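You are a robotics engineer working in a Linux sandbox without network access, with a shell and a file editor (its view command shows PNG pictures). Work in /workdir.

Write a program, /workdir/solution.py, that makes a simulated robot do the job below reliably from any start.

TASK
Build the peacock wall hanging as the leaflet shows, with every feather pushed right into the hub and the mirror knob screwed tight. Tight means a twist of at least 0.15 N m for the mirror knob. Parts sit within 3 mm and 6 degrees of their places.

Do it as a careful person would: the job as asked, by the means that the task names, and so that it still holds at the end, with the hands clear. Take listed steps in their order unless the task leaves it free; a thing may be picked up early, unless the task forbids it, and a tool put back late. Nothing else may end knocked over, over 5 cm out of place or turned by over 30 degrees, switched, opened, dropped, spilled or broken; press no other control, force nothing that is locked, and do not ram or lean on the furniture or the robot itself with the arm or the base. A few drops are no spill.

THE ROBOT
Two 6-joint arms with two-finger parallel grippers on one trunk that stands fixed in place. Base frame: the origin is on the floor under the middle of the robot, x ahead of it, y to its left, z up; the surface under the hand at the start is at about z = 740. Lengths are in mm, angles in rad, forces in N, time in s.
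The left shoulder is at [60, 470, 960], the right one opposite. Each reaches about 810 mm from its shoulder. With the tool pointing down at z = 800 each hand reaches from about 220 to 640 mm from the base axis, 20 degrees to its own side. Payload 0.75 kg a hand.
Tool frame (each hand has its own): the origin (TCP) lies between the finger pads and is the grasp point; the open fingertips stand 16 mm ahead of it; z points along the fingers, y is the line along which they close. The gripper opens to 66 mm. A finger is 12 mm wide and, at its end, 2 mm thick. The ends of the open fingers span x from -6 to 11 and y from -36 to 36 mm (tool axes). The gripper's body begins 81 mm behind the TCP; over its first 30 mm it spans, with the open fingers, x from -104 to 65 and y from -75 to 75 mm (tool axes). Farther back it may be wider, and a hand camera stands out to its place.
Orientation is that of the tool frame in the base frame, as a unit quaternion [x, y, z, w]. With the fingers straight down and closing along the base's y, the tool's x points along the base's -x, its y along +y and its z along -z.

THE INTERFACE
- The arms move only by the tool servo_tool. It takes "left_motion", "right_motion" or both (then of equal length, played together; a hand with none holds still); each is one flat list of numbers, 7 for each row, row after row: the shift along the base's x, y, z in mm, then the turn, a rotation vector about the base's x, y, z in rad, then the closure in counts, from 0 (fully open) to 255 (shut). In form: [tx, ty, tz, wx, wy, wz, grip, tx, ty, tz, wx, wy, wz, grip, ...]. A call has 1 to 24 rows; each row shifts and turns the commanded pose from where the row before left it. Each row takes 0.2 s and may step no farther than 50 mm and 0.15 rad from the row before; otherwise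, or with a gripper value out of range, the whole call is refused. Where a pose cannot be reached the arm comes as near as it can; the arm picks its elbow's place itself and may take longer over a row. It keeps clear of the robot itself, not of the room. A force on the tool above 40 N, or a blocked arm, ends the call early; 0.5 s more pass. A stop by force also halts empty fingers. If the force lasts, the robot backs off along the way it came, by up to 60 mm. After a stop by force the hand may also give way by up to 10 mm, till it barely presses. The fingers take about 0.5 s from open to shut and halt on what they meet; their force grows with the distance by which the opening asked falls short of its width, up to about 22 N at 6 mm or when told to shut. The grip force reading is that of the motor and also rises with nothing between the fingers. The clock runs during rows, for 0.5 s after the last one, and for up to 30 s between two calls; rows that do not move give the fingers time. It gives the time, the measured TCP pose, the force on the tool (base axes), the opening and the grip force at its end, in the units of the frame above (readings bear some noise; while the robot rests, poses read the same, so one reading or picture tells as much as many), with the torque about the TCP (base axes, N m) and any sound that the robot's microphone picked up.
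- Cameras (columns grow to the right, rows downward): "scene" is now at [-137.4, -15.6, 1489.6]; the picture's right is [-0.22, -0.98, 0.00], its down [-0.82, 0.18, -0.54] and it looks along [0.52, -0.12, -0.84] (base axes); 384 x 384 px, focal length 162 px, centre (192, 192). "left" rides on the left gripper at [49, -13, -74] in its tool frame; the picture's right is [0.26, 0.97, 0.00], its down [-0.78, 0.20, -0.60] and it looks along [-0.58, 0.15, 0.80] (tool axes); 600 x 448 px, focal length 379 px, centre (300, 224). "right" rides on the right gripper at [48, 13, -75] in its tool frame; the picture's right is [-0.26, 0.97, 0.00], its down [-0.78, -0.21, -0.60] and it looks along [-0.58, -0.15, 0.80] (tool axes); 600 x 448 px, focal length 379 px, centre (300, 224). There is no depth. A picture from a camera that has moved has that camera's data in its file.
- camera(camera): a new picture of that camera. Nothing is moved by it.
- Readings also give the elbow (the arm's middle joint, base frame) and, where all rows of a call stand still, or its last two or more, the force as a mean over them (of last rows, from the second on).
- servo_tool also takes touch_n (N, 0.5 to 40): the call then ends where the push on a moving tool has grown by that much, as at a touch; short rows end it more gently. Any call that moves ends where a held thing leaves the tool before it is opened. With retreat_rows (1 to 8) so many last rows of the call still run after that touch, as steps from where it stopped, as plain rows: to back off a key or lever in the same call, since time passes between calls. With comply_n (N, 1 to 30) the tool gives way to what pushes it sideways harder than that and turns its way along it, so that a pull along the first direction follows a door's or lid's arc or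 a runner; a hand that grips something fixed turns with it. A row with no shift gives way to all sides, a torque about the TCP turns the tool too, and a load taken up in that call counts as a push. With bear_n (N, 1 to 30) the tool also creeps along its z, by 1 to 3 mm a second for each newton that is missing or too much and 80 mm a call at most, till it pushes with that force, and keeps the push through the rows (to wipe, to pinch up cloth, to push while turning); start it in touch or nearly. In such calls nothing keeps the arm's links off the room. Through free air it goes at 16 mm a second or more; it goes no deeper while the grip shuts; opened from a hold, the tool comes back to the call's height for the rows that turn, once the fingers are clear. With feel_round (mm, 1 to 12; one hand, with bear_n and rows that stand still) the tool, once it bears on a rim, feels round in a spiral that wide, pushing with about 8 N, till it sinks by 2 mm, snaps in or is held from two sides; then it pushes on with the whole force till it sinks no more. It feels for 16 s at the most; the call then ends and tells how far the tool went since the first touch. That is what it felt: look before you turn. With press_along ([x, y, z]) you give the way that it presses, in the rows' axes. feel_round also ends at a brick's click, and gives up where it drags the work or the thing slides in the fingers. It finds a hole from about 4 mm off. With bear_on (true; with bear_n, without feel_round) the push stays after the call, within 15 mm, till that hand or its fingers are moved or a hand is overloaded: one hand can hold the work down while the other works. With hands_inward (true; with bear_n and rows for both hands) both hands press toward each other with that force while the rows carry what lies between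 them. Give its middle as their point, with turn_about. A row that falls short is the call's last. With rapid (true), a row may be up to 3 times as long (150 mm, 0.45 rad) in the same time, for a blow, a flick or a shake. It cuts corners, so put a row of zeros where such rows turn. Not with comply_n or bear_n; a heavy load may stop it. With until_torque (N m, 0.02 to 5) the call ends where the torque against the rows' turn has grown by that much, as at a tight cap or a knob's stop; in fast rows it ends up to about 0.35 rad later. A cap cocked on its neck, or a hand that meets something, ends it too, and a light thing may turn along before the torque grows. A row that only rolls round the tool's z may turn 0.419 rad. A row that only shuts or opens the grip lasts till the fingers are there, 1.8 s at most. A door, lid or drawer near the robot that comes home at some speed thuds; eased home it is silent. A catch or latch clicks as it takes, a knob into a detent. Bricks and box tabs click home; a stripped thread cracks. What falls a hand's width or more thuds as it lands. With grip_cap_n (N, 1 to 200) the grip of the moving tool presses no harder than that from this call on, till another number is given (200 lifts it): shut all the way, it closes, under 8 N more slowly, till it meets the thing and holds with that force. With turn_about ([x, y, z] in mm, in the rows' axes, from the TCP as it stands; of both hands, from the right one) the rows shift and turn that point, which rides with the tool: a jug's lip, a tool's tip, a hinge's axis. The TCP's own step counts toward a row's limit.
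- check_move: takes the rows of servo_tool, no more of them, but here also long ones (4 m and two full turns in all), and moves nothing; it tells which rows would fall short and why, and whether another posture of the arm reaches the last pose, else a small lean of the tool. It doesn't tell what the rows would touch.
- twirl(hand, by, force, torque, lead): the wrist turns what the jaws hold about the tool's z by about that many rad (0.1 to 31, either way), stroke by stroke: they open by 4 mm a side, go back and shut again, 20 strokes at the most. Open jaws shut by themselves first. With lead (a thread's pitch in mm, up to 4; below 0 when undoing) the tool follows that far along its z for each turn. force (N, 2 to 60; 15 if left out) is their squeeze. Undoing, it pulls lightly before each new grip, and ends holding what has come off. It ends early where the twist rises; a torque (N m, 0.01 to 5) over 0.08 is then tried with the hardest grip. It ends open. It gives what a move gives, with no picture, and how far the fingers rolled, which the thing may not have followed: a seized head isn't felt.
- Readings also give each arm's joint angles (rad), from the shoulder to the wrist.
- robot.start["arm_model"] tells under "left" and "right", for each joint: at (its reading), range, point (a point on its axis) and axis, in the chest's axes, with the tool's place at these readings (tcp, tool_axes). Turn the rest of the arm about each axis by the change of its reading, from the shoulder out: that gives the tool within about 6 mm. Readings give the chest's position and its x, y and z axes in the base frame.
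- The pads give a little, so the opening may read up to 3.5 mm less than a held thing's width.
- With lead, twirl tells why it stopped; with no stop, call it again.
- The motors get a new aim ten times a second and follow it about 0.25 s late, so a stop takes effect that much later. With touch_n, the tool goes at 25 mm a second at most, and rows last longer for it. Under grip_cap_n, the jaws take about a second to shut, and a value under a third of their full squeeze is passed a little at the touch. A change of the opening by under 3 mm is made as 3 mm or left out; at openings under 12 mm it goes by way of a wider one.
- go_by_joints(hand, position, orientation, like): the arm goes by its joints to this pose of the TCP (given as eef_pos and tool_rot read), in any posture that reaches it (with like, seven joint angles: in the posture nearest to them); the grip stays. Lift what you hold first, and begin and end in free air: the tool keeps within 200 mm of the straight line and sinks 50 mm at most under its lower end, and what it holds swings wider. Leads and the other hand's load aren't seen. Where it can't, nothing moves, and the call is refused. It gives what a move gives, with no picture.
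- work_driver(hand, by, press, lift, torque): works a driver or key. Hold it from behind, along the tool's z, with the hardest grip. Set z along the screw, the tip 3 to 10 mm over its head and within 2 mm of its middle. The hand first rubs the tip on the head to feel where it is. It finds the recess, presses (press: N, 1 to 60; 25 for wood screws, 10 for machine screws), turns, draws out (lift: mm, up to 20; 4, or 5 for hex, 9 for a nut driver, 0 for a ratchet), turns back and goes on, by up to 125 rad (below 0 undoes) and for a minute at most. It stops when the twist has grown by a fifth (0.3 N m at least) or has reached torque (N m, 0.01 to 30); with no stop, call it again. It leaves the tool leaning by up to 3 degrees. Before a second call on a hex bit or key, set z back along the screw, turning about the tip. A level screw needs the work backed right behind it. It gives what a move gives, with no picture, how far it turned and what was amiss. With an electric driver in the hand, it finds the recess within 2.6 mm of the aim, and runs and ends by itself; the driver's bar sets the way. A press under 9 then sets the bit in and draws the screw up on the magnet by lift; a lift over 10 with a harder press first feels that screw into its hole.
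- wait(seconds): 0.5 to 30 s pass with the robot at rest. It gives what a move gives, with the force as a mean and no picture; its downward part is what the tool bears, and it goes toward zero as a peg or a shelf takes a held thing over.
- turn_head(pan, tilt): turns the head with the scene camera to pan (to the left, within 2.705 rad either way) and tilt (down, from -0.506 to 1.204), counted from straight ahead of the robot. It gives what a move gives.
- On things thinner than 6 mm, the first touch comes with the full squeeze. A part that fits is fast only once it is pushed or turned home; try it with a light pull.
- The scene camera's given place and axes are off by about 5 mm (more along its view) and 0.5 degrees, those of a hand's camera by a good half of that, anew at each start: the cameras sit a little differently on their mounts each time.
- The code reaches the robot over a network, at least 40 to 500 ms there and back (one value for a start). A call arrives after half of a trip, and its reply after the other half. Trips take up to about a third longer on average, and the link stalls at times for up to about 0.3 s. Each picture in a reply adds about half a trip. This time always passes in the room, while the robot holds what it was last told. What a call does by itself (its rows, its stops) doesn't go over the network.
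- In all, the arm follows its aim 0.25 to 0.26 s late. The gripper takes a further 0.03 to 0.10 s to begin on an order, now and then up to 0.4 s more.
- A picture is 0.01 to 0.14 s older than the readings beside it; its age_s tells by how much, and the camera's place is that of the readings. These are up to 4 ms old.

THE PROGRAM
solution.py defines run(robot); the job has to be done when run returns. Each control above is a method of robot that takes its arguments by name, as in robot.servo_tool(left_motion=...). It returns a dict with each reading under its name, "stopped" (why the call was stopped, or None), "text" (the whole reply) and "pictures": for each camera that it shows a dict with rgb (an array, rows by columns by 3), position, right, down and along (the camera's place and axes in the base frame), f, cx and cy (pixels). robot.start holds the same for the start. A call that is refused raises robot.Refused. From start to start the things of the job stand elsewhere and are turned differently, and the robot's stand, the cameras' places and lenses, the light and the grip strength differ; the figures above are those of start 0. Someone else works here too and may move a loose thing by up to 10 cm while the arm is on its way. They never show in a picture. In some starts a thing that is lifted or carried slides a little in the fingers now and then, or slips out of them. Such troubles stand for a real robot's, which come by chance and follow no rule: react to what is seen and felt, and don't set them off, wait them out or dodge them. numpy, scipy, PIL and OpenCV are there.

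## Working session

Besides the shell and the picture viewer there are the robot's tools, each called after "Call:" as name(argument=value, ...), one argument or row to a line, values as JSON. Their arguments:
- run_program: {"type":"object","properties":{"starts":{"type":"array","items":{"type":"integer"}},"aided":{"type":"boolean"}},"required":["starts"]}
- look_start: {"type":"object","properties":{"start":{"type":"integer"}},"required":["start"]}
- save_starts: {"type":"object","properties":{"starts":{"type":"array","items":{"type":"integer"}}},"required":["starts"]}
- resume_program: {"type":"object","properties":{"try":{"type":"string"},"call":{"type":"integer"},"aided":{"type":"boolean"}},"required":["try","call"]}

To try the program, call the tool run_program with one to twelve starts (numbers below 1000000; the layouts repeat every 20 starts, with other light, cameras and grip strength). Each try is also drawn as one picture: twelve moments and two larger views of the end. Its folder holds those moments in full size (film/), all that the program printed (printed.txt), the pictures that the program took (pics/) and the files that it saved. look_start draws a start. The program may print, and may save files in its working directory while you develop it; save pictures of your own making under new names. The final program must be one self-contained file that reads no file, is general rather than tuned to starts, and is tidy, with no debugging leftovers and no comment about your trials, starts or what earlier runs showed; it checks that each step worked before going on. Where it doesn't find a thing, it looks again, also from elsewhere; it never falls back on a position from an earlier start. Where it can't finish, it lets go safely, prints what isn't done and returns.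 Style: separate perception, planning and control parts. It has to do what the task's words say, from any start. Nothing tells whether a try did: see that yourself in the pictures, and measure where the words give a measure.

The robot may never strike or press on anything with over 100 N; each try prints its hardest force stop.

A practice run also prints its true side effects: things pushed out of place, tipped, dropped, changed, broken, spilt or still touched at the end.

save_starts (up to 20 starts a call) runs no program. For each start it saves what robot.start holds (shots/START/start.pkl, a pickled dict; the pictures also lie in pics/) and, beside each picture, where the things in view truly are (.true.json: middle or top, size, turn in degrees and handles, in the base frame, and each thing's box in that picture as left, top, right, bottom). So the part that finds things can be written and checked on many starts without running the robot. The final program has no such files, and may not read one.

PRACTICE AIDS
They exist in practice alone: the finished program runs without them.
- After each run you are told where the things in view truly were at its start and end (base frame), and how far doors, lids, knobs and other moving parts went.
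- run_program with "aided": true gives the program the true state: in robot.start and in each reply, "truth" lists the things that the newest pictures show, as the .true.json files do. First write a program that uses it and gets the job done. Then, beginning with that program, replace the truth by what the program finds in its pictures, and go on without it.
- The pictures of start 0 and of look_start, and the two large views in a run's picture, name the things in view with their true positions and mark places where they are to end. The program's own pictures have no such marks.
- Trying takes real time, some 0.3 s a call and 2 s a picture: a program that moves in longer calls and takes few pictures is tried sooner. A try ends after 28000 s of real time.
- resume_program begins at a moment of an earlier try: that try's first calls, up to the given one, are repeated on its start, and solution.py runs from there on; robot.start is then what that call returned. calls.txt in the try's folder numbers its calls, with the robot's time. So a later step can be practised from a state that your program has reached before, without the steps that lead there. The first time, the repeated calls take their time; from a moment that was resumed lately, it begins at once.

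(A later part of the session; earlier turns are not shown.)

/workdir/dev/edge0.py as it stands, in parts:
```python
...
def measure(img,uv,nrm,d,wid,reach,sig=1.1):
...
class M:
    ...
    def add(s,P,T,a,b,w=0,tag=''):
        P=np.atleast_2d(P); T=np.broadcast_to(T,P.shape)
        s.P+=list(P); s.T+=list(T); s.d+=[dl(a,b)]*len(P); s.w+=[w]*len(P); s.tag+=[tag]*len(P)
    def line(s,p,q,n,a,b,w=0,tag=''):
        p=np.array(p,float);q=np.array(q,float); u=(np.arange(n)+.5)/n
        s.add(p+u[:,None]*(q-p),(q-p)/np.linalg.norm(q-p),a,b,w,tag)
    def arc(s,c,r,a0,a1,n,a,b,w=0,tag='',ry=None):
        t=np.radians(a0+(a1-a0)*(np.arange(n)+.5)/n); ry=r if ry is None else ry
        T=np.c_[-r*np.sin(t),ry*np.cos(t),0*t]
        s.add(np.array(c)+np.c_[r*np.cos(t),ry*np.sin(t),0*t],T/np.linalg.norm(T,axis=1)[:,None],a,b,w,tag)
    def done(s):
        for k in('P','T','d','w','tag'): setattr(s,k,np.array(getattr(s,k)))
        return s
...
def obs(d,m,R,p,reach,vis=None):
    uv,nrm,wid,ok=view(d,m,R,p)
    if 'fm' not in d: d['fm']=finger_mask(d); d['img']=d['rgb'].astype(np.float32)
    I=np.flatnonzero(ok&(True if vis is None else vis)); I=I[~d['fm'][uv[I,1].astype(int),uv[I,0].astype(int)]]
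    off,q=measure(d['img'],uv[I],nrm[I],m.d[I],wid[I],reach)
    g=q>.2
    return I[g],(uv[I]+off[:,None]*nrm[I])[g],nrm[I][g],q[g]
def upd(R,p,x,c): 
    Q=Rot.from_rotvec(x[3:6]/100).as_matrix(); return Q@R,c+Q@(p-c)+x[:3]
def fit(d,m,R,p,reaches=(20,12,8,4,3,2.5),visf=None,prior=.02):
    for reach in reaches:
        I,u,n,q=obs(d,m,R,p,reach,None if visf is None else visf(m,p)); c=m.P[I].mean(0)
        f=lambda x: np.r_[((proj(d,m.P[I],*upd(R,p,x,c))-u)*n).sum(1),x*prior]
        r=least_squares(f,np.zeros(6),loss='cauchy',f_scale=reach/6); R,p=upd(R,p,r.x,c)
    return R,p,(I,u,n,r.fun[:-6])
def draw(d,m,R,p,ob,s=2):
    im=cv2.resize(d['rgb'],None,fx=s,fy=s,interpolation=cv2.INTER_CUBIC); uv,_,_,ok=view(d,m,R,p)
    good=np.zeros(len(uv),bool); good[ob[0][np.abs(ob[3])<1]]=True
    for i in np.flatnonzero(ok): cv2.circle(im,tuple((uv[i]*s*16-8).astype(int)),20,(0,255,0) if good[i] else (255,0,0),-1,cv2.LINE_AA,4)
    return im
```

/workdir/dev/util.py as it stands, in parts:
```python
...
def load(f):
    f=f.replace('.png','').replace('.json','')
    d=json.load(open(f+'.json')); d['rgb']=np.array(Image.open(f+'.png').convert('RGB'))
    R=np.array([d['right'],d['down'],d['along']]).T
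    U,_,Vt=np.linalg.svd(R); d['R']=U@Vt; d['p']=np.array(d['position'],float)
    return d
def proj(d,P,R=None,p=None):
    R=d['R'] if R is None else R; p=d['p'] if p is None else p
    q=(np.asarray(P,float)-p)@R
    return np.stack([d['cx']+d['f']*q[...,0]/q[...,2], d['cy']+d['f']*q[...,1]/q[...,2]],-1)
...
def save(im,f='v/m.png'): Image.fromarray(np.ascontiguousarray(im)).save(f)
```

View /workdir/v/m.png

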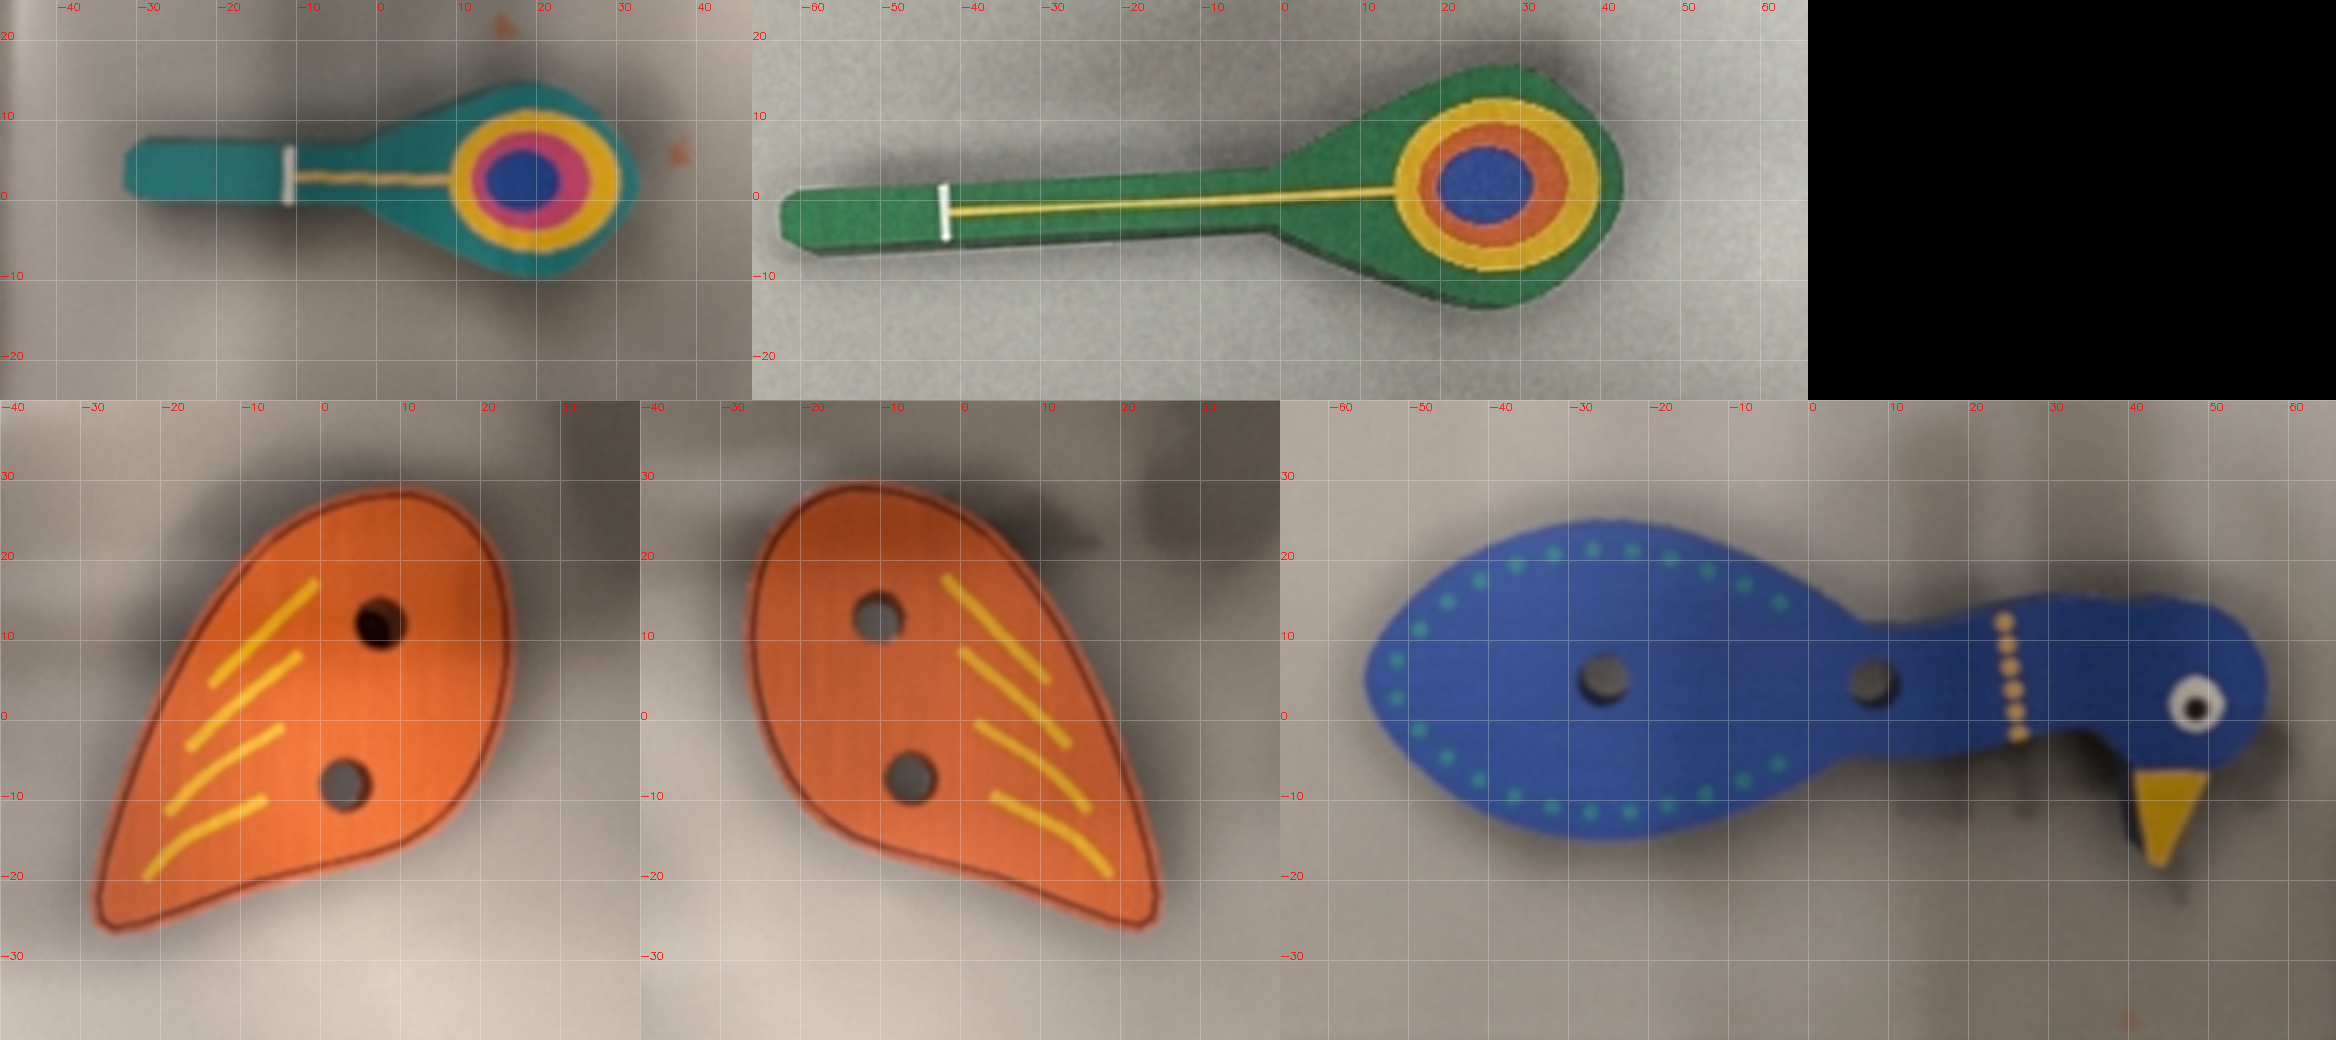

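```bash
cd /workdir; cat > dev/ba_parts.py <<'EOF'
from edge0 import *
import pickle,sys
def poly(m,pts,a,b,step=3,w=0,tag='',closed=True,z=10):
    pts=np.array(pts,float); n=len(pts)
    for i in range(n if closed else n-1):
        p,q=pts[i],pts[(i+1)%n]; k=poly.cnt.setdefault((tag,len(m.P)),max(1,int(round(np.linalg.norm(q-p)/step))))
        m.line(np.r_[p,z],np.r_[q,z],k,a,b,w,tag)
def feather(g,long):
    m=M(); o=g['out']; c='fgreen' if long else 'fteal'; mid='orange' if long else 'pink'
    poly(m,np.r_[o*[1,-1],o[::-1]],c,'grey',tag='out')
    m.line((g['mk'][0],-3,10),(g['mk'][0],3,10),3,c,'white',1.2); m.line((23,0,10),(75 if long else 39,0,10),14 if long else 6,c,'yellow',1.)
    for e,(a,b) in zip(g['eye'],(('yellow',c),(mid,'yellow'),('blue',mid))): m.arc((e[0],0,10),e[1],0,360,20,a,b,ry=e[2])
    return m.done()
def wing(g,sx):
    m=M(); S=np.array([sx,1]); o=(g['out']*S)[::sx]
    poly(m,o,'orange','grey',tag='out')
    for s in g['st']: poly(m,s*S,'orange','yellow',w=1.3,closed=False,tag='s')
    for h in((22,-6),(26,-26)): m.arc((sx*h[0],h[1],10),g['hr'][0],0,360,12,'dark','orange',tag='hole')
    return m.done()
def body(g,_):
    m=M(); poly(m,g['out'],'blue','grey',tag='out')
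    for h in((0,-12),(0,22)): m.arc((h[0],h[1],10),g['hr'][0],0,360,12,'dark','blue',tag='hole')
    e=g['eye']; m.arc((e[0],e[1],10),e[2],0,360,10,'white','blue')
    poly(m,g['neck'],'blue','yellow',w=2,closed=False,tag='n'); poly(m,g['beak'],'blue','yellow',closed=False,tag='b')
    for x,y in g['dots']:
        for sx in(1,-1):
            for T in((1,0,0),(0,1,0)): m.add((sx*x,y,10),T,'blue','teal',1.8)
    return m.done()
def drop(m,p):
    out=np.cross(m.T,[0,0,1.]); f=(((p-m.P)*out).sum(1)>0)&(m.tag=='out'); return f
def ba(build,g,views,scale):
    g={k:np.array(v,float) for k,v in g.items()}; poly.cnt={}; poses=[]; D=[]
    def mod(g,var,f):
        m=build(g,var); m.P[f,2]=0; return m
    for n,c,yaw,off,var in views:
        d=load(n); Rb=Rot.from_rotvec([0,0,np.radians(yaw)]).as_matrix(); c=np.array(c,float)-Rb@np.r_[off,0]
        dR=Rot.from_rotvec(np.radians([-1,-1.8,1.5] if 'right' in n else [0,-2,-.5])).as_matrix()
        R=Rb.T@dR@d['R']; p=Rb.T@(d['p']+([-2,3,-4] if 'right' in n else [-3,-2,1])-c); m=mod(g,var,drop(build(g,var),p)); best=None
        for dx in(-10,-5,0,5,10):
          for dy in(-10,-5,0,5,10):
            r=fit(d,m,R,p+[dx,dy,0],(12,6,3),None,.4); k=(np.abs(r[2][3])<1).sum()
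            if best is None or k>best[0]: best=(k,r)
        r=fit(d,m,*best[1][:2],(5,3)); poses.append(r[:2]); D.append((d,var)); print(n[-9:],best[0],len(m.P),r[1]-p)
    keys=list(g); sz=[g[k].size for k in keys]; N=sum(sz)
    def G(x): return {k:g[k]+v.reshape(g[k].shape) for k,v in zip(keys,np.split(x[:N],np.cumsum(sz)[:-1]))}
    for reach in(4,3,2.5):
        F=[drop(build(g,v),p) for (d,v),(R,p) in zip(D,poses)]
        O=[obs(d,mod(g,v,f),R,p,reach) for (d,v),f,(R,p) in zip(D,F,poses)]
        def f(x):
            gg=G(x); y=x[N:].reshape(-1,6); ms={v:build(gg,v).P for v in set(v for _,v in D)}; out=[]
            for j,((d,v),(R,p),o) in enumerate(zip(D,poses,O)):
                P=ms[v].copy(); P[F[j],2]=0
                out.append(((proj(d,P[o[0]],*upd(R,p,y[j],np.zeros(3)))-o[1])*o[2]).sum(1))
            return np.concatenate(out+[x[:N]*.3,x[N:]*.01,np.tile(scale(gg),20)*3])
        r=least_squares(f,np.zeros(N+6*len(D)),loss='cauchy',f_scale=.6,max_nfev=10)
        g=G(r.x); y=r.x[N:].reshape(-1,6); poses=[upd(R,p,y[j],np.zeros(3)) for j,(R,p) in enumerate(poses)]
    print('med',np.median(np.abs(r.fun[:sum(len(o[0]) for o in O)])))
    for k in g: print(k,np.round(g[k],1).tolist())
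    ims=[]
    for (d,v),(R,p) in list(zip(D,poses))[:4]:
        m=mod(g,v,drop(build(g,v),p)); r=fit(d,m,R,p,(2.5,)); ims.append(draw(d,m,*r,s=1)[64:384,130:470])
    return g,np.hstack(ims)
r7='runs/007_start0/pics/'
res={};I=[]
gl=dict(out=[(0,2.4),(3,4),(61,4),(72,9.5),(82,13.8),(87,14.9),(91,14.9),(95,13.5),(100,9.7),(104,5.3),(106,1.5)],mk=[20.5],eye=[(90,13,10.8),(89.4,9.3,7.8),(88.3,6,5)])
V=[(r7+n+'_left',(368,246,745),-91,(53,0),True) for n in('051','054','056','059')]+[(r7+'056_left',(310,247,745),-91,(53,0),True),(r7+'056_left',(426,245,745),-91,(53,0),True)]
res['long'],i=ba(feather,gl,V,lambda g:[g['out'][0,0],g['out'][-1,0]-106]); I.append(i)
gs=dict(out=[(0,2.4),(3,4),(30,4),(38,7.6),(45,11),(49,11.9),(52.5,11.9),(55.5,10.8),(59.3,7.8),(62.4,4.2),(64,1.2)],mk=[20.5],eye=[(51.3,10.6,9),(50.8,7.5,6.3),(49.8,4.7,3.9)])
V=[(r7+n+'_right',(300,-378,745),0,(32,0),False) for n in('005','007','009','012')]+[(r7+'009_right',(300,-434,745),0,(32,0),False),(r7+'012_right',(300,-322,745),0,(32,0),False)]
res['short'],i=ba(feather,gs,V,lambda g:[g['out'][0,0],g['out'][-1,0]-64]); I.append(i)
px=lambda L,x0,y0:[((x-x0)/8,(y0-y)/8) for x,y in L]
wo=np.array(px([(745,620),(746,670),(757,730),(778,782),(805,822),(845,848),(900,864),(960,877),(1020,893),(1080,915),(1125,930),(1150,929),(1162,905),(1157,862),(1135,785),(1100,700),(1060,620),(1020,558),(975,513),(925,490),(870,481),(825,484),(785,510),(757,555)],960,720))+[32.2,-18.8]
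st=np.array([px(s,960,720) for s in([(947,577),(1000,630),(1047,681)],[(962,652),(1020,699),(1068,745)],[(978,722),(1045,768),(1087,808)],[(995,796),(1068,832),(1109,874)])])+[32.2,-18.8]
V=[(r7+n+'_right',(411,-301,745),-90,(-32,-17),-1) for n in('015','017','020','023')]+[(r7+n+'_right',(499,-303,745),-90,(32,-17),1) for n in('025','027','030','033')]
res['wing'],i=ba(wing,dict(out=wo,st=st,hr=[3.3]),V,lambda g:[np.ptp(g['out'][:,1])-56,np.ptp(g['out'][:,0])-52]); I.append(i)
bp=lambda L:[((y-680)/8,(x-1604)/8-12) for x,y in L]
bo=bp([(1365,678),(1375,715),(1410,762),(1460,802),(1520,830),(1590,841),(1660,836),(1730,817),(1790,792),(1845,760),(1920,759),(1990,750),(2070,731),(2100,735),(2130,768),(2147,860),(2168,865),(2208,772),(2245,750),(2267,700),(2258,645),(2225,611),(2175,597),(2120,600),(2060,594),(2000,603),(1925,623),(1860,621),(1800,578),(1735,547),(1665,524),(1595,519),(1525,530),(1462,558),(1410,597),(1376,640)])
dots=[((y-680)/8,(x-1604)/8-12) for x,y in[(1397,698),(1419,729),(1447,757),(1479,779),(1514,796),(1552,807),(1591,812),(1629,812),(1668,805),(1705,794),(1743,780),(1778,763)]]
gb=dict(out=bo,hr=[3.3],eye=[3,62,3.4],neck=bp([(2004,620),(2019,735)]),beak=bp([(2205,772),(2137,772)]),dots=dots)
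V=[(r7+n+'_right',(477,-417,745),-90,(1,14.5),0) for n in('035','037','040','043')]
res['body'],i=ba(body,gb,V,lambda g:[np.ptp(g['out'][:,1])-113]); I.append(i)
pickle.dump(res,open('dev/parts.pkl','wb')); save(np.vstack(I))
EOF
time python3 dev/ba_parts.py
python3 - <<'EOF'
from PIL import Image
ims=[Image.open(f).crop(c).resize((900,420),Image.BICUBIC).point(lambda v:int(255*(v/255)**.6)) for f,c in[('runs/007_start0/pics/056_left.png',(140,80,460,230)),('runs/007_start0/pics/062_left.png',(140,80,460,230)),('runs/007_start0/pics/065_left.png',(140,80,460,230)),('runs/007_start0/pics/025_right.png',(140,80,460,230))]]
W=Image.new('RGB',(1800,840))
for k,i in enumerate(ims): W.paste(i,(900*(k%2),420*(k//2)))
W.save('v/m2.png')
EOF
```

```text
/051_left 131 154 [ 2.9  19.43  2.52]
/054_left 126 154 [ 8.45 10.49 14.51]
/056_left 129 154 [17.46  0.47 10.77]
/059_left 119 154 [-1.38 10.98  8.8 ]
/056_left 136 154 [10.75  5.64  8.04]
/056_left 117 154 [17.87 -3.31 10.33]
med 0.0832814234011966
out [[-0.0, 2.9], [3.1, 3.5], [61.2, 3.5], [70.3, 8.1], [82.2, 13.1], [87.1, 14.6], [91.3, 15.2], [95.1, 14.2], [100.0, 10.8], [104.5, 5.8], [106.0, 2.2]]
mk [20.6]
eye [[90.1, 12.9, 10.8], [89.7, 9.2, 7.7], [88.6, 6.0, 4.9]]
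005_right 104 120 [ -3.02 -15.68   0.8 ]
007_right 94 120 [1.99 1.14 5.27]
009_right 93 120 [5.51 0.12 3.95]
012_right 97 120 [4.47 2.52 3.18]
009_right 94 120 [ 7.87 -7.61  2.27]
012_right 90 120 [-1.32 -1.39  2.15]
med 0.1186901661253337
out [[-0.0, 2.6], [2.8, 3.4], [29.0, 3.4], [37.6, 7.4], [45.1, 10.5], [49.2, 11.7], [52.7, 12.0], [55.7, 11.0], [59.1, 8.3], [62.6, 4.3], [64.0, 1.4]]
mk [20.5]
eye [[51.1, 10.5, 8.7], [50.7, 7.5, 6.3], [49.6, 4.7, 3.8]]
015_right 87 104 [-5.98 -0.04 -2.03]
017_right 55 104 [ 2.11 -9.07 -6.81]/workdir/dev/edge0.py:76: RuntimeWarning: Mean of empty slice.
  I,u,n,q=obs(d,m,R,p,reach,None if visf is None else visf(m,p)); c=m.P[I].mean(0)
numpy/_core/_methods.py:136: RuntimeWarning: invalid value encountered in divide
  ret = um.true_divide(
Traceback (most recent call last):
  File "/workdir/dev/ba_parts.py", line 75, in <module>
    res['wing'],i=ba(wing,dict(out=wo,st=st,hr=[3.3]),V,lambda g:[np.ptp(g['out'][:,1])-56,np.ptp(g['out'][:,0])-52]); I.append(i)
                  ~~^^^^^^^^^^^^^^^^^^^^^^^^^^^^^^^^^^^^^^^^^^^^^^^^^^^^^^^^^^^^^^^^^^^^^^^^^^^^^^^^^^^^^^^^^^^^^^^^^
  File "/workdir/dev/ba_parts.py", line 41, in ba
    r=fit(d,m,R,p+[dx,dy,0],(12,6,3),None,.4); k=(np.abs(r[2][3])<1).sum()
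  File "/workdir/dev/edge0.py", line 76, in fit
    I,u,n,q=obs(d,m,R,p,reach,None if visf is None else visf(m,p)); c=m.P[I].mean(0)
            ~~~^^^^^^^^^^^^^^^^^^^^^^^^^^^^^^^^^^^^^^^^^^^^^^^^^^^
  File "/workdir/dev/edge0.py", line 69, in obs
    off,q=measure(d['img'],uv[I],nrm[I],m.d[I],wid[I],reach)
          ~~~~~~~^^^^^^^^^^^^^^^^^^^^^^^^^^^^^^^^^^^^^^^^^^^
  File "/workdir/dev/edge0.py", line 14, in measure
    prof=prof+cv2.remap(img,xy[...,0],xy[...,1],cv2.INTER_LINEAR,borderMode=cv2.BORDER_REPLICATE)/3
              ~~~~~~~~~^^^^^^^^^^^^^^^^^^^^^^^^^^^^^^^^^^^^^^^^^^^^^^^^^^^^^^^^^^^^^^^^^^^^^^^^^^
cv2.error: OpenCV(4.12.0) /io/opencv/modules/imgproc/src/imgwarp.cpp:1703: error: (-215:Assertion failed) !_map1.empty() in function 'remap'


real	0m10.314s
user	0m13.184s
sys	0m0.076s
```

View /workdir/v/m.png

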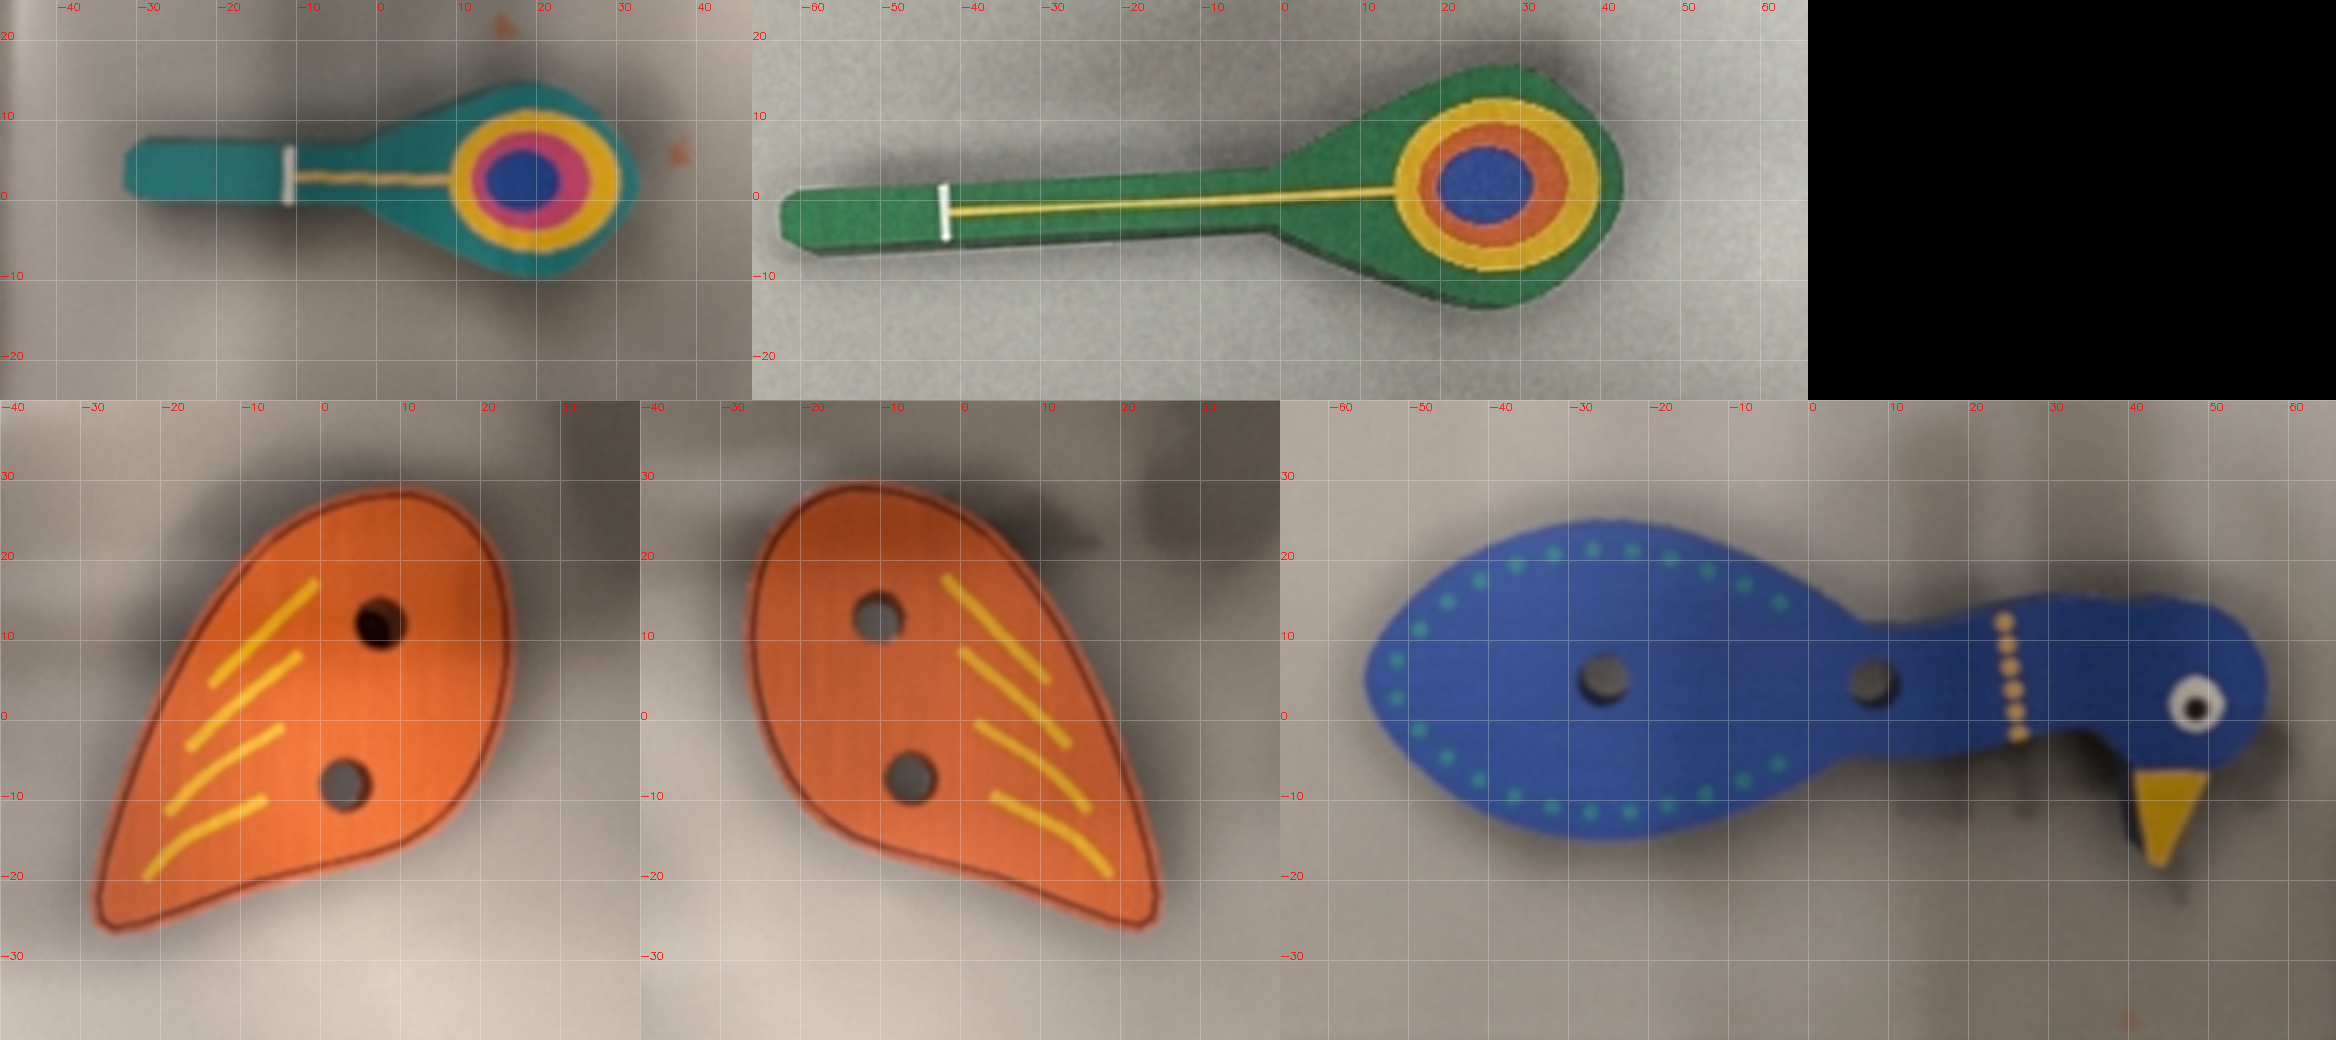

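View /workdir/v/m2.png

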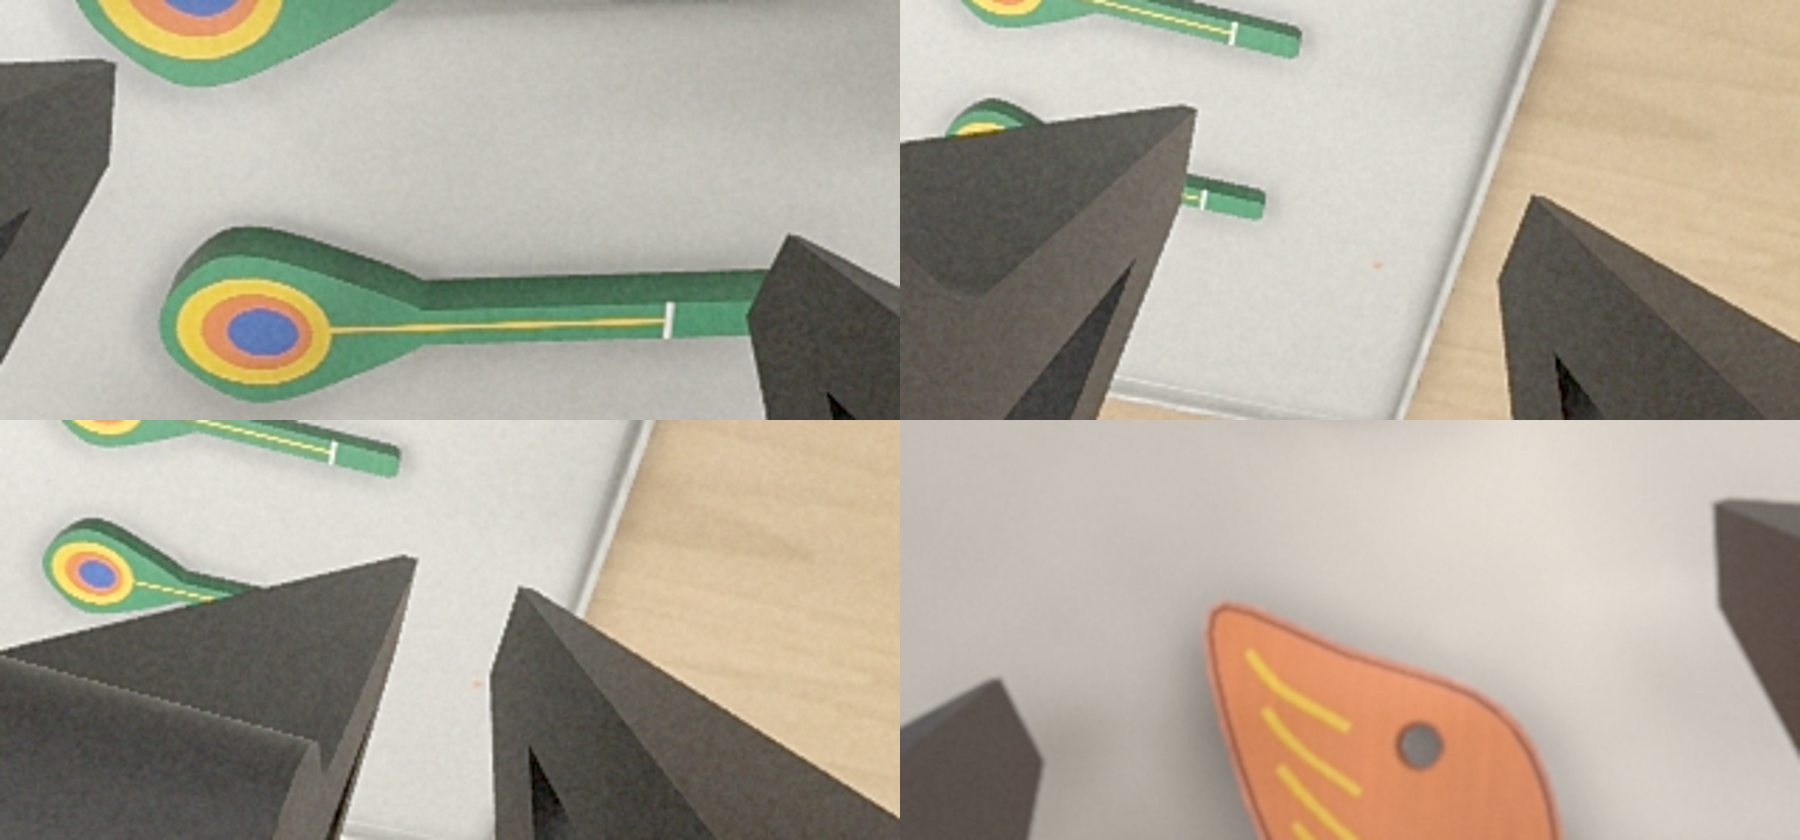

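```bash
cd /workdir; python3 - <<'EOF'
s=open('dev/ba_parts.py').read()
s=s.replace("""        for dx in(-10,-5,0,5,10):
          for dy in(-10,-5,0,5,10):
            r=fit(d,m,R,p+[dx,dy,0],(12,6,3),None,.4); k=(np.abs(r[2][3])<1).sum()
""","""        for dx in range(-20,21,5):
          for dy in range(-20,21,5):
            try: r=fit(d,m,R,p+[dx,dy,0],(12,6,3),None,.4); k=(np.abs(r[2][3])<1).sum()
            except Exception: continue
""")
open('dev/ba_parts.py','w').write(s)
EOF
time python3 dev/ba_parts.py 2>/dev/null | tail -n +21
```

```text
015_right 87 104 [-5.98 -0.04 -2.03]
017_right 55 104 [ 2.11 -9.07 -6.81]
020_right 76 104 [-6.19 -2.46  7.24]
023_right 81 104 [4.23 9.92 8.15]
025_right 91 104 [ 1.72 -5.49  0.42]
027_right 79 104 [-3.59 -5.45 -2.09]
030_right 81 104 [-1.69  7.77  4.79]
033_right 84 104 [-1.35 -4.03  3.33]
med 0.09520571370043501
out [[5.5, -5.4], [5.6, -12.7], [7.0, -19.1], [10.0, -25.9], [13.8, -30.8], [18.4, -33.8], [24.4, -35.9], [33.3, -38.1], [39.1, -39.8], [48.1, -43.5], [53.4, -45.0], [56.4, -44.6], [57.5, -41.9], [56.5, -35.8], [54.2, -27.5], [49.7, -15.7], [45.2, -6.7], [39.5, 1.5], [33.7, 6.6], [28.0, 9.4], [21.2, 11.0], [15.5, 10.4], [10.8, 7.2], [7.0, 1.9]]
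st [[[30.3, -1.1], [36.9, -7.7], [43.1, -13.9]], [[32.5, -10.2], [40.4, -16.6], [45.7, -21.9]], [[34.4, -19.2], [43.3, -24.8], [48.0, -29.8]], [[36.5, -28.3], [46.3, -33.2], [50.8, -38.0]]]
hr [3.1]
035_right 144 185 [11.44 -0.98  1.02]
037_right 132 185 [0.15 2.08 1.48]
040_right 117 185 [1.11 2.14 2.1 ]
043_right 125 185 [-2.83 -2.78 -0.98]
med 0.07794709288647395
out [[-0.2, -42.0], [4.3, -40.7], [10.1, -36.1], [15.6, -29.3], [18.4, -22.6], [20.1, -14.1], [19.5, -5.3], [17.0, 3.3], [13.7, 10.8], [9.4, 18.2], [9.2, 28.1], [7.9, 35.6], [4.8, 46.9], [5.3, 49.9], [9.3, 54.5], [21.5, 56.8], [22.2, 58.8], [10.6, 63.0], [7.6, 68.2], [2.0, 71.0], [-4.2, 70.3], [-9.3, 66.1], [-11.0, 60.6], [-10.0, 55.5], [-10.9, 45.3], [-9.2, 38.0], [-6.8, 28.8], [-6.8, 21.5], [-12.5, 12.8], [-16.5, 4.4], [-19.4, -5.0], [-20.0, -13.6], [-18.6, -21.8], [-15.1, -29.9], [-10.0, -36.3], [-4.7, -40.5]]
hr [2.9]
eye [2.1, 62.1, 3.5]
neck [[-7.5, 38.2], [6.9, 40.1]]
beak [[11.5, 63.1], [11.5, 54.6]]
dots [[2.3, -37.7], [6.3, -34.9], [9.7, -31.4], [12.5, -27.4], [14.5, -22.9], [15.8, -18.2], [16.4, -13.4], [16.3, -8.5], [15.4, -3.6], [14.0, 1.0], [12.2, 5.6], [10.1, 10.0]]
real	0m51.286s
user	0m59.081s
sys	0m0.088s
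```

```bash
cd /workdir; cat > dev/ba_fing.py <<'EOF'
from edge0 import *
import pickle
D=[]
def given(d,S,h):
    Rt=Rot.from_quat(S[h+'_tool_rot']).as_matrix(); return Rt.T@d['R'],Rt.T@(d['p']-S[h+'_eef_pos'])
for s in range(20):
    S=pickle.load(open(f'shots/{s}/start.pkl','rb'))
    for h in('left','right'):
        d=load(f'shots/{s}/pics/000_{h}'); R,p=given(d,S,h); D.append([d,R,p,S[h+'_gripper_width'],len(D)])
        if s<3: print(h,p,R.T.round(3).tolist())
for n,w in(('062',33.),('065',9.9)): D.append([load(f'runs/007_start0/pics/{n}_left'),D[0][1],D[0][2],w,0])
g0=np.array([6,-6,16,16, 6+20*.35,2+20*.45, -6-20*.35, 0, 2.])
def model(g,w):
    P=[];T=[];sg=[]
    for s in(1,-1):
        S=np.array([1,s,1]); o=np.array([0,w/2+g[7],0])
        A=np.array([g[0],0,g[2]]);B=np.array([g[1],0,g[3]]);A2=A+[0,g[8],0];A3=np.array([g[4],g[5],-4]);B3=np.array([g[6],0,-4])
        for a,b,u in((A3,A2,np.linspace(0,.9,10)),(A,B,np.linspace(.15,.85,8)),(B,B3,np.linspace(.1,1.2,10))):
            P+=list((a+u[:,None]*(b-a)+o)*S); T+=[(b-a)*S/np.linalg.norm(b-a)*s]*len(u)
    return np.array(P),np.array(T)
def ob(d,R,p,P,T,reach):
    uv=proj(d,P,R,p); t=proj(d,P+.1*T,R,p)-uv; t/=np.linalg.norm(t,axis=1)[:,None]; n=np.stack([-t[:,1],t[:,0]],1)
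    off,q=measure(d['rgb'].astype(np.float32),uv,n,np.tile([1.,1,1],(len(P),1)),np.zeros(len(P)),reach)
    return uv+off[:,None]*n,n,q>.15
g=g0.copy(); X=np.zeros((40,6))
for reach in(40,30,20,12,8,5,3,3):
    O=[ob(d,*upd(R,p,X[k],p),*model(g,w),reach) for d,R,p,w,k in D]
    def res(j,g,x):
        d,R,p,w,k=D[j]; u,n,ok=O[j]
        if w<20: ok=ok&((np.arange(56)<28)|(np.arange(56)<38))
        return ((proj(d,model(g,w)[0],*upd(R,p,x,p))-u)*n).sum(1)*ok
    def f(x):
        y=x[9:].reshape(40,6); return np.concatenate([res(j,x[:9],y[D[j][4]]) for j in range(len(D))]+[(y/[2.5,2.5,2.5,.5,.5,.5]).ravel()*.3,(x[:9]-g0)*.05])
    sp=np.zeros((56*len(D)+240+9,249),bool); sp[:,:9]=1
    for j in range(len(D)): sp[56*j:56*j+56,9+6*D[j][4]:15+6*D[j][4]]=1
    sp[56*len(D):56*len(D)+240,9:]=np.eye(240)
    r=least_squares(f,np.r_[g,X.ravel()],loss='cauchy',f_scale=reach/5,jac_sparsity=sp,max_nfev=25); g=r.x[:9]; X=r.x[9:].reshape(40,6)
    print(g,np.median(np.abs(r.fun[:56*len(D)])),np.mean([o[2].mean() for o in O]))
print(X[::2].mean(0),X[::2].std(0)); print(X[1::2].mean(0),X[1::2].std(0)); print(X[:4])
print([round(float(np.percentile(np.abs(res(j,g,X[D[j][4]])),80)),2) for j in range(len(D))])
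EOF
time python3 dev/ba_fing.py
```

```text
left [ 48.74 -13.5  -74.6 ] [[0.255, 0.967, 0.001], [-0.776, 0.205, -0.597], [-0.577, 0.151, 0.802]]
right [ 47.88  11.73 -75.09] [[-0.258, 0.966, 0.001], [-0.776, -0.207, -0.596], [-0.576, -0.155, 0.803]]
left [ 47.25 -13.24 -74.89] [[0.255, 0.967, -0.001], [-0.776, 0.204, -0.597], [-0.577, 0.152, 0.802]]
right [ 47.31  11.98 -75.24] [[-0.257, 0.966, -0.001], [-0.774, -0.207, -0.598], [-0.578, -0.153, 0.802]]
left [ 47.97 -13.24 -74.82] [[0.255, 0.967, 0.0], [-0.776, 0.205, -0.597], [-0.577, 0.152, 0.802]]
right [ 48.38  11.43 -75.13] [[-0.256, 0.967, 0.0], [-0.776, -0.205, -0.597], [-0.577, -0.153, 0.802]]
[ 6.79 -3.26 18.81 14.43 11.79 11.17 -5.12  0.67  1.71] 1.4937919846600698 0.9961734693877551
[ 7.11 -3.03 17.85 15.84 11.77 10.68 -5.77  0.38  1.61] 0.9747553959018249 0.9953231292517007
[ 7.47 -2.66 17.46 16.31 11.84 10.68 -5.88  0.37  1.37] 0.750419270980759 0.9885204081632653
[ 7.56 -2.54 17.16 16.59 11.9  10.42 -5.96  0.39  1.27] 0.5623334846516247 0.9846938775510203
[ 7.5  -2.51 17.14 16.73 11.9  10.19 -6.21  0.42  1.21] 0.435028260047155 0.9808673469387754
[ 7.53 -2.49 17.18 16.79 11.94 10.03 -6.45  0.43  1.2 ] 0.3338902211391833 0.9732142857142857
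[ 7.58 -2.45 16.99 16.88 11.97  9.99 -6.63  0.43  1.16] 0.20374159516456303 0.9124149659863945
[ 7.63 -2.44 16.92 16.91 11.99  9.93 -6.65  0.42  1.11] 0.17275562142190654 0.899234693877551
[ 0.11  0.53 -0.4  -0.23 -0.18 -0.27] [1.59 1.08 2.12 0.93 0.79 0.58]
[-0.4  -0.08  0.55 -0.34 -0.16 -0.12] [1.39 0.9  1.79 0.76 0.77 0.56]
[[-0.55  0.61 -3.57 -0.63 -1.42 -0.68]
 [-1.04 -0.55  1.94 -0.35  0.   -0.47]
 [-1.28  2.19  3.08 -1.25  0.34 -0.84]
 [-1.47  0.45  1.76 -1.61 -0.46 -0.42]]
[1.63, 0.16, 0.84, 0.39, 0.28, 0.42, 1.25, 0.47, 1.4, 0.28, 0.36, 0.67, 0.43, 0.39, 0.96, 0.84, 0.24, 0.37, 0.99, 0.57, 0.43, 0.19, 0.88, 0.48, 0.46, 0.51, 1.19, 0.28, 0.36, 0.4, 0.77, 2.05, 1.16, 0.72, 0.22, 0.39, 0.45, 0.54, 0.45, 0.52, 1.32, 0.59]
real	0m18.941s
user	0m18.970s
sys	0m0.112s
```

```bash
cd /workdir; python3 - <<'EOF'
s=open('dev/ba_fing.py').read()
s=s.replace("""    r=least_squares(f,np.r_[g,X.ravel()],loss='cauchy',f_scale=reach/5,jac_sparsity=sp,max_nfev=25); g=r.x[:9]; X=r.x[9:].reshape(40,6)
""","""    from scipy.optimize._numdiff import approx_derivative
    x=np.r_[g,X.ravel()]
    for it in range(4):
        r0=f(x); J=approx_derivative(f,x,sparsity=sp,method='2-point',abs_step=1e-4).toarray(); w=1/(1+(r0/(reach/4))**2); w[56*len(D):]=1
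        x=x-np.linalg.solve(J.T@(J*w[:,None]),J.T@(w*r0))
    g=x[:9]; X=x[9:].reshape(40,6)
    class r: fun=f(x)
""").replace("if s<3: print","if 0: print")
s+="""
for par in(0,1): print(np.array([res(j,g,X[j]) for j in range(par,40,2)]).mean(0).round(1))
print(res(40,g,X[0]).round(1)); print(res(41,g,X[0]).round(1))
"""
open('dev/ba_fing.py','w').write(s)
EOF
time python3 dev/ba_fing.py
```

```text
[  5.53  -4.44  29.12  24.1   14.79  10.32 -10.5    1.55   1.91] 0.5398559660036939 0.9961734693877551
[ 6.82 -3.6  18.78 19.39 11.88  7.35 -6.99  1.26  0.32] 0.19600457539805938 0.9978741496598641
[ 7.42 -3.04 17.09 17.14 12.72  6.38 -6.55  0.75  0.65] 0.14394056927163407 0.9936224489795917
[ 7.52 -2.96 18.03 18.15 12.99  6.72 -6.61  0.72  0.66] 0.11677157593945942 0.9910714285714284
[ 7.53 -2.95 18.09 18.24 13.04  6.63 -6.63  0.72  0.65] 0.10722227693658959 0.9872448979591836
[ 7.57 -2.93 17.83 18.   13.06  6.33 -6.57  0.72  0.53] 0.09735749558828649 0.9838435374149659
[ 7.67 -2.87 17.6  17.76 13.15  5.9  -6.48  0.69  0.32] 0.09471851204275053 0.9744897959183674
[ 7.73 -2.81 17.85 18.02 13.25  6.02 -6.46  0.65  0.29] 0.0958341660745341 0.9732142857142856
[ 0.31  3.19 -0.94  2.2   0.03  0.57] [1.94 1.71 3.   0.51 0.47 0.3 ]
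[-0.42 -2.22  0.91 -2.49 -0.04 -0.68] [1.91 1.49 2.95 0.39 0.45 0.34]
[[-1.8   4.23 -5.81  2.66  0.83  0.55]
 [-0.82 -2.32  2.05 -1.95 -0.01 -0.99]
 [-0.69  5.43  4.26  1.86 -0.43  0.16]
 [-1.32 -0.81  1.94 -2.86 -0.41 -0.61]]
[0.47, 0.15, 0.16, 0.2, 0.18, 0.18, 0.18, 0.21, 0.3, 0.21, 0.18, 0.2, 0.24, 0.15, 0.31, 0.18, 0.16, 0.18, 0.23, 0.2, 0.19, 0.21, 0.15, 0.22, 0.37, 0.14, 0.24, 0.19, 0.31, 0.21, 0.19, 0.23, 0.16, 0.2, 0.13, 0.18, 0.2, 0.21, 0.18, 0.2, 1.63, 0.75]
[ 0.1  0.  -0.  -0.1 -0.2 -0.1 -0.   0.  -0.1  0.1 -0.   0.   0.  -0.   0.   0.   0.  -0.   0.1  0.1  0.1  0.1  0.  -0.1 -0.1 -0.1 -0.2 -0.2  0.2 -0.   0.1  0.   0.
 -0.1 -0.1  0.  -0.   0.1  0.  -0.  -0.1 -0.1 -0.1 -0.1 -0.1 -0.1 -0.3 -0.2 -0.1 -0.  -0.   0.1  0.2  0.2  0.3  0.4]
[ 0.1  0.   0.1  0.   0.1 -0.   0.  -0.1 -0.   0.1 -0.  -0.  -0.1 -0.1 -0.1 -0.1 -0.2 -0.2 -0.3 -0.2 -0.1 -0.1  0.   0.1  0.2  0.2  0.3  0.4 -0.1 -0.1 -0.  -0.1 -0.1
 -0.1 -0.   0.  -0.2  0.  -0.1  0.   0.   0.1  0.1  0.   0.   0.   0.2  0.1  0.1 -0.  -0.1 -0.1 -0.1 -0.2 -0.4 -0.4]
[ 0.2 -0.   0.   0.1  0.1 -0.   0.1 -0.   0.2  0.1 -0.3 -0.2 -0.3 -0.3 -0.2 -0.3 -0.3 -0.4 -0.   0.1  0.4  0.8  1.   1.4  1.8  2.2  2.5 -0.  -0.2 -0.3 -0.  -0.2  0.
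 -0.2  0.  -0.1  0.   0.  -2.1 -2.3 -2.3 -2.1 -2.4 -2.3  0.  -0.  -1.9 -1.5 -1.2 -0.7 -0.4  0.1  0.7  1.   1.6  2.1]
[-0.8 -0.7 -0.6 -0.6 -0.4 -0.4 -0.2 -0.1  0.   0.1 -0.7 -0.7 -0.7 -0.7 -0.7 -0.8 -0.8 -0.8 -0.6 -0.1  0.7  1.3  1.9  2.5  0.  -0.   0.   0.  -1.7 -1.5 -1.3 -1.  -0.9
 -0.6 -0.5 -0.3 -0.2 -0.1  0.   0.   0.   0.   0.  -0.   0.   0.  -0.  -0.  -0.  -0.   0.   0.   0.   0.  -0.   0. ]
real	0m5.051s
user	0m8.432s
sys	0m0.088s
```

```bash
cd /workdir; python3 - <<'EOF'
s=open('dev/ba_fing.py').read()
s=s.replace("0, 2.])","0, 2.,0,0])").replace("B=np.array([g[1],0,g[3]])","B=np.array([g[1],g[10],g[3]])").replace("B3=np.array([g[6],0,-4])","B3=np.array([g[6],g[9],-4])")
s=s.replace("x[9:]","x[11:]").replace("x[:9]","x[:11]").replace("240+9,249","240+11,251").replace("sp[:,:9]","sp[:,:11]").replace("9+6*D[j][4]:15+6*D[j][4]","11+6*D[j][4]:17+6*D[j][4]").replace("240,9:]","240,11:]")
open('dev/ba_fing.py','w').write(s)
EOF
time python3 dev/ba_fing.py | tail -n +7
```

```text
[ 8.09 -1.54 15.75 15.49 12.25 10.12 -8.5   0.08  2.09  1.76 -0.15] 0.06883543193617914 0.9791666666666665
[ 8.09 -1.54 15.76 15.51 12.25 10.13 -8.51  0.08  2.09  1.76 -0.15] 0.0688407133236458 0.9787414965986394
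[ 0.39  0.68 -0.9  -0.11 -0.03 -0.16] [2.16 2.07 2.86 0.29 0.31 0.27]
[-0.48  0.43  0.93 -0.    0.03  0.1 ] [2.11 1.73 2.87 0.2  0.27 0.35]
[[-1.5   1.11 -5.38 -0.    0.46 -0.46]
 [-0.9   0.07  1.92  0.31  0.12 -0.28]
 [-0.61  3.38  4.03 -0.07 -0.43 -0.49]
 [-1.61  2.02  1.96 -0.17 -0.16  0.19]]
[0.14, 0.11, 0.1, 0.14, 0.13, 0.11, 0.13, 0.11, 0.15, 0.16, 0.1, 0.08, 0.21, 0.13, 0.42, 0.1, 0.13, 0.11, 0.13, 0.14, 0.16, 0.15, 0.11, 0.14, 0.2, 0.13, 0.13, 0.11, 0.18, 0.1, 0.16, 0.13, 0.1, 0.15, 0.13, 0.1, 0.12, 0.1, 0.14, 0.22, 0.14, 0.2]
[-0.1 -0.1  0.   0.   0.  -0.2 -0.3 -0.  -0.1  0.  -0.1 -0.   0.  -0.1  0.   0.   0.  -0.  -0.  -0.   0.   0.  -0.  -0.1  0.   0.   0.  -0.   0.   0.   0.  -0.2  0.
 -0.1 -0.1 -0.1 -0.1 -0.   0.1 -0.  -0.  -0.1 -0.1 -0.  -0.  -0.  -0.   0.   0.   0.   0.   0.  -0.  -0.   0.  -0. ]
[ 0.  -0.1  0.1 -0.   0.  -0.   0.  -0.1  0.  -0.   0.1 -0.  -0.  -0.  -0.  -0.  -0.2 -0.1 -0.1  0.1  0.   0.   0.   0.  -0.  -0.  -0.  -0.  -0.  -0.  -0.  -0.  -0.1
 -0.  -0.1  0.   0.   0.  -0.  -0.  -0.   0.1  0.   0.   0.   0.  -0.1 -0.2 -0.  -0.  -0.  -0.1  0.  -0.   0.  -0.1]
[ 0.1  0.1  0.   0.   0.1  0.2  0.  -0.   0.1  0.  -0.3 -0.2 -0.2 -0.2 -0.  -0.1 -0.1 -0.1  0.   0.  -0.1 -0.1  0.1  0.1  0.1  0.  -0.1 -0.1 -1.3 -0.   0.   0.1  0.
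  0.   0.  -0.1  0.1 -0.  -0.1 -0.1 -0.2 -0.1 -0.2 -0.3  0.  -0.   0.1 -0.1  0.1 -0.1  0.1  0.  -0.   0.1  0.1  0.1]
[ 0.2  0.3  0.1  0.2  0.3  0.2  0.2  0.1  0.2  0.3 -0.1 -0.1 -0.  -0.   0.   0.   0.   0.1  0.  -0.1  0.2  0.2  0.1  0.2  0.3  0.3  0.2  0.4 -0.2 -0.2 -0.2 -0.1  0.
  0.   0.1  0.1  0.1  0.2  0.   0.   0.   0.  -0.  -0.  -0.   0.   0.   0.   0.   0.   0.   0.   0.   0.   0.   0. ]
real	0m5.104s
user	0m8.584s
sys	0m0.059s
```

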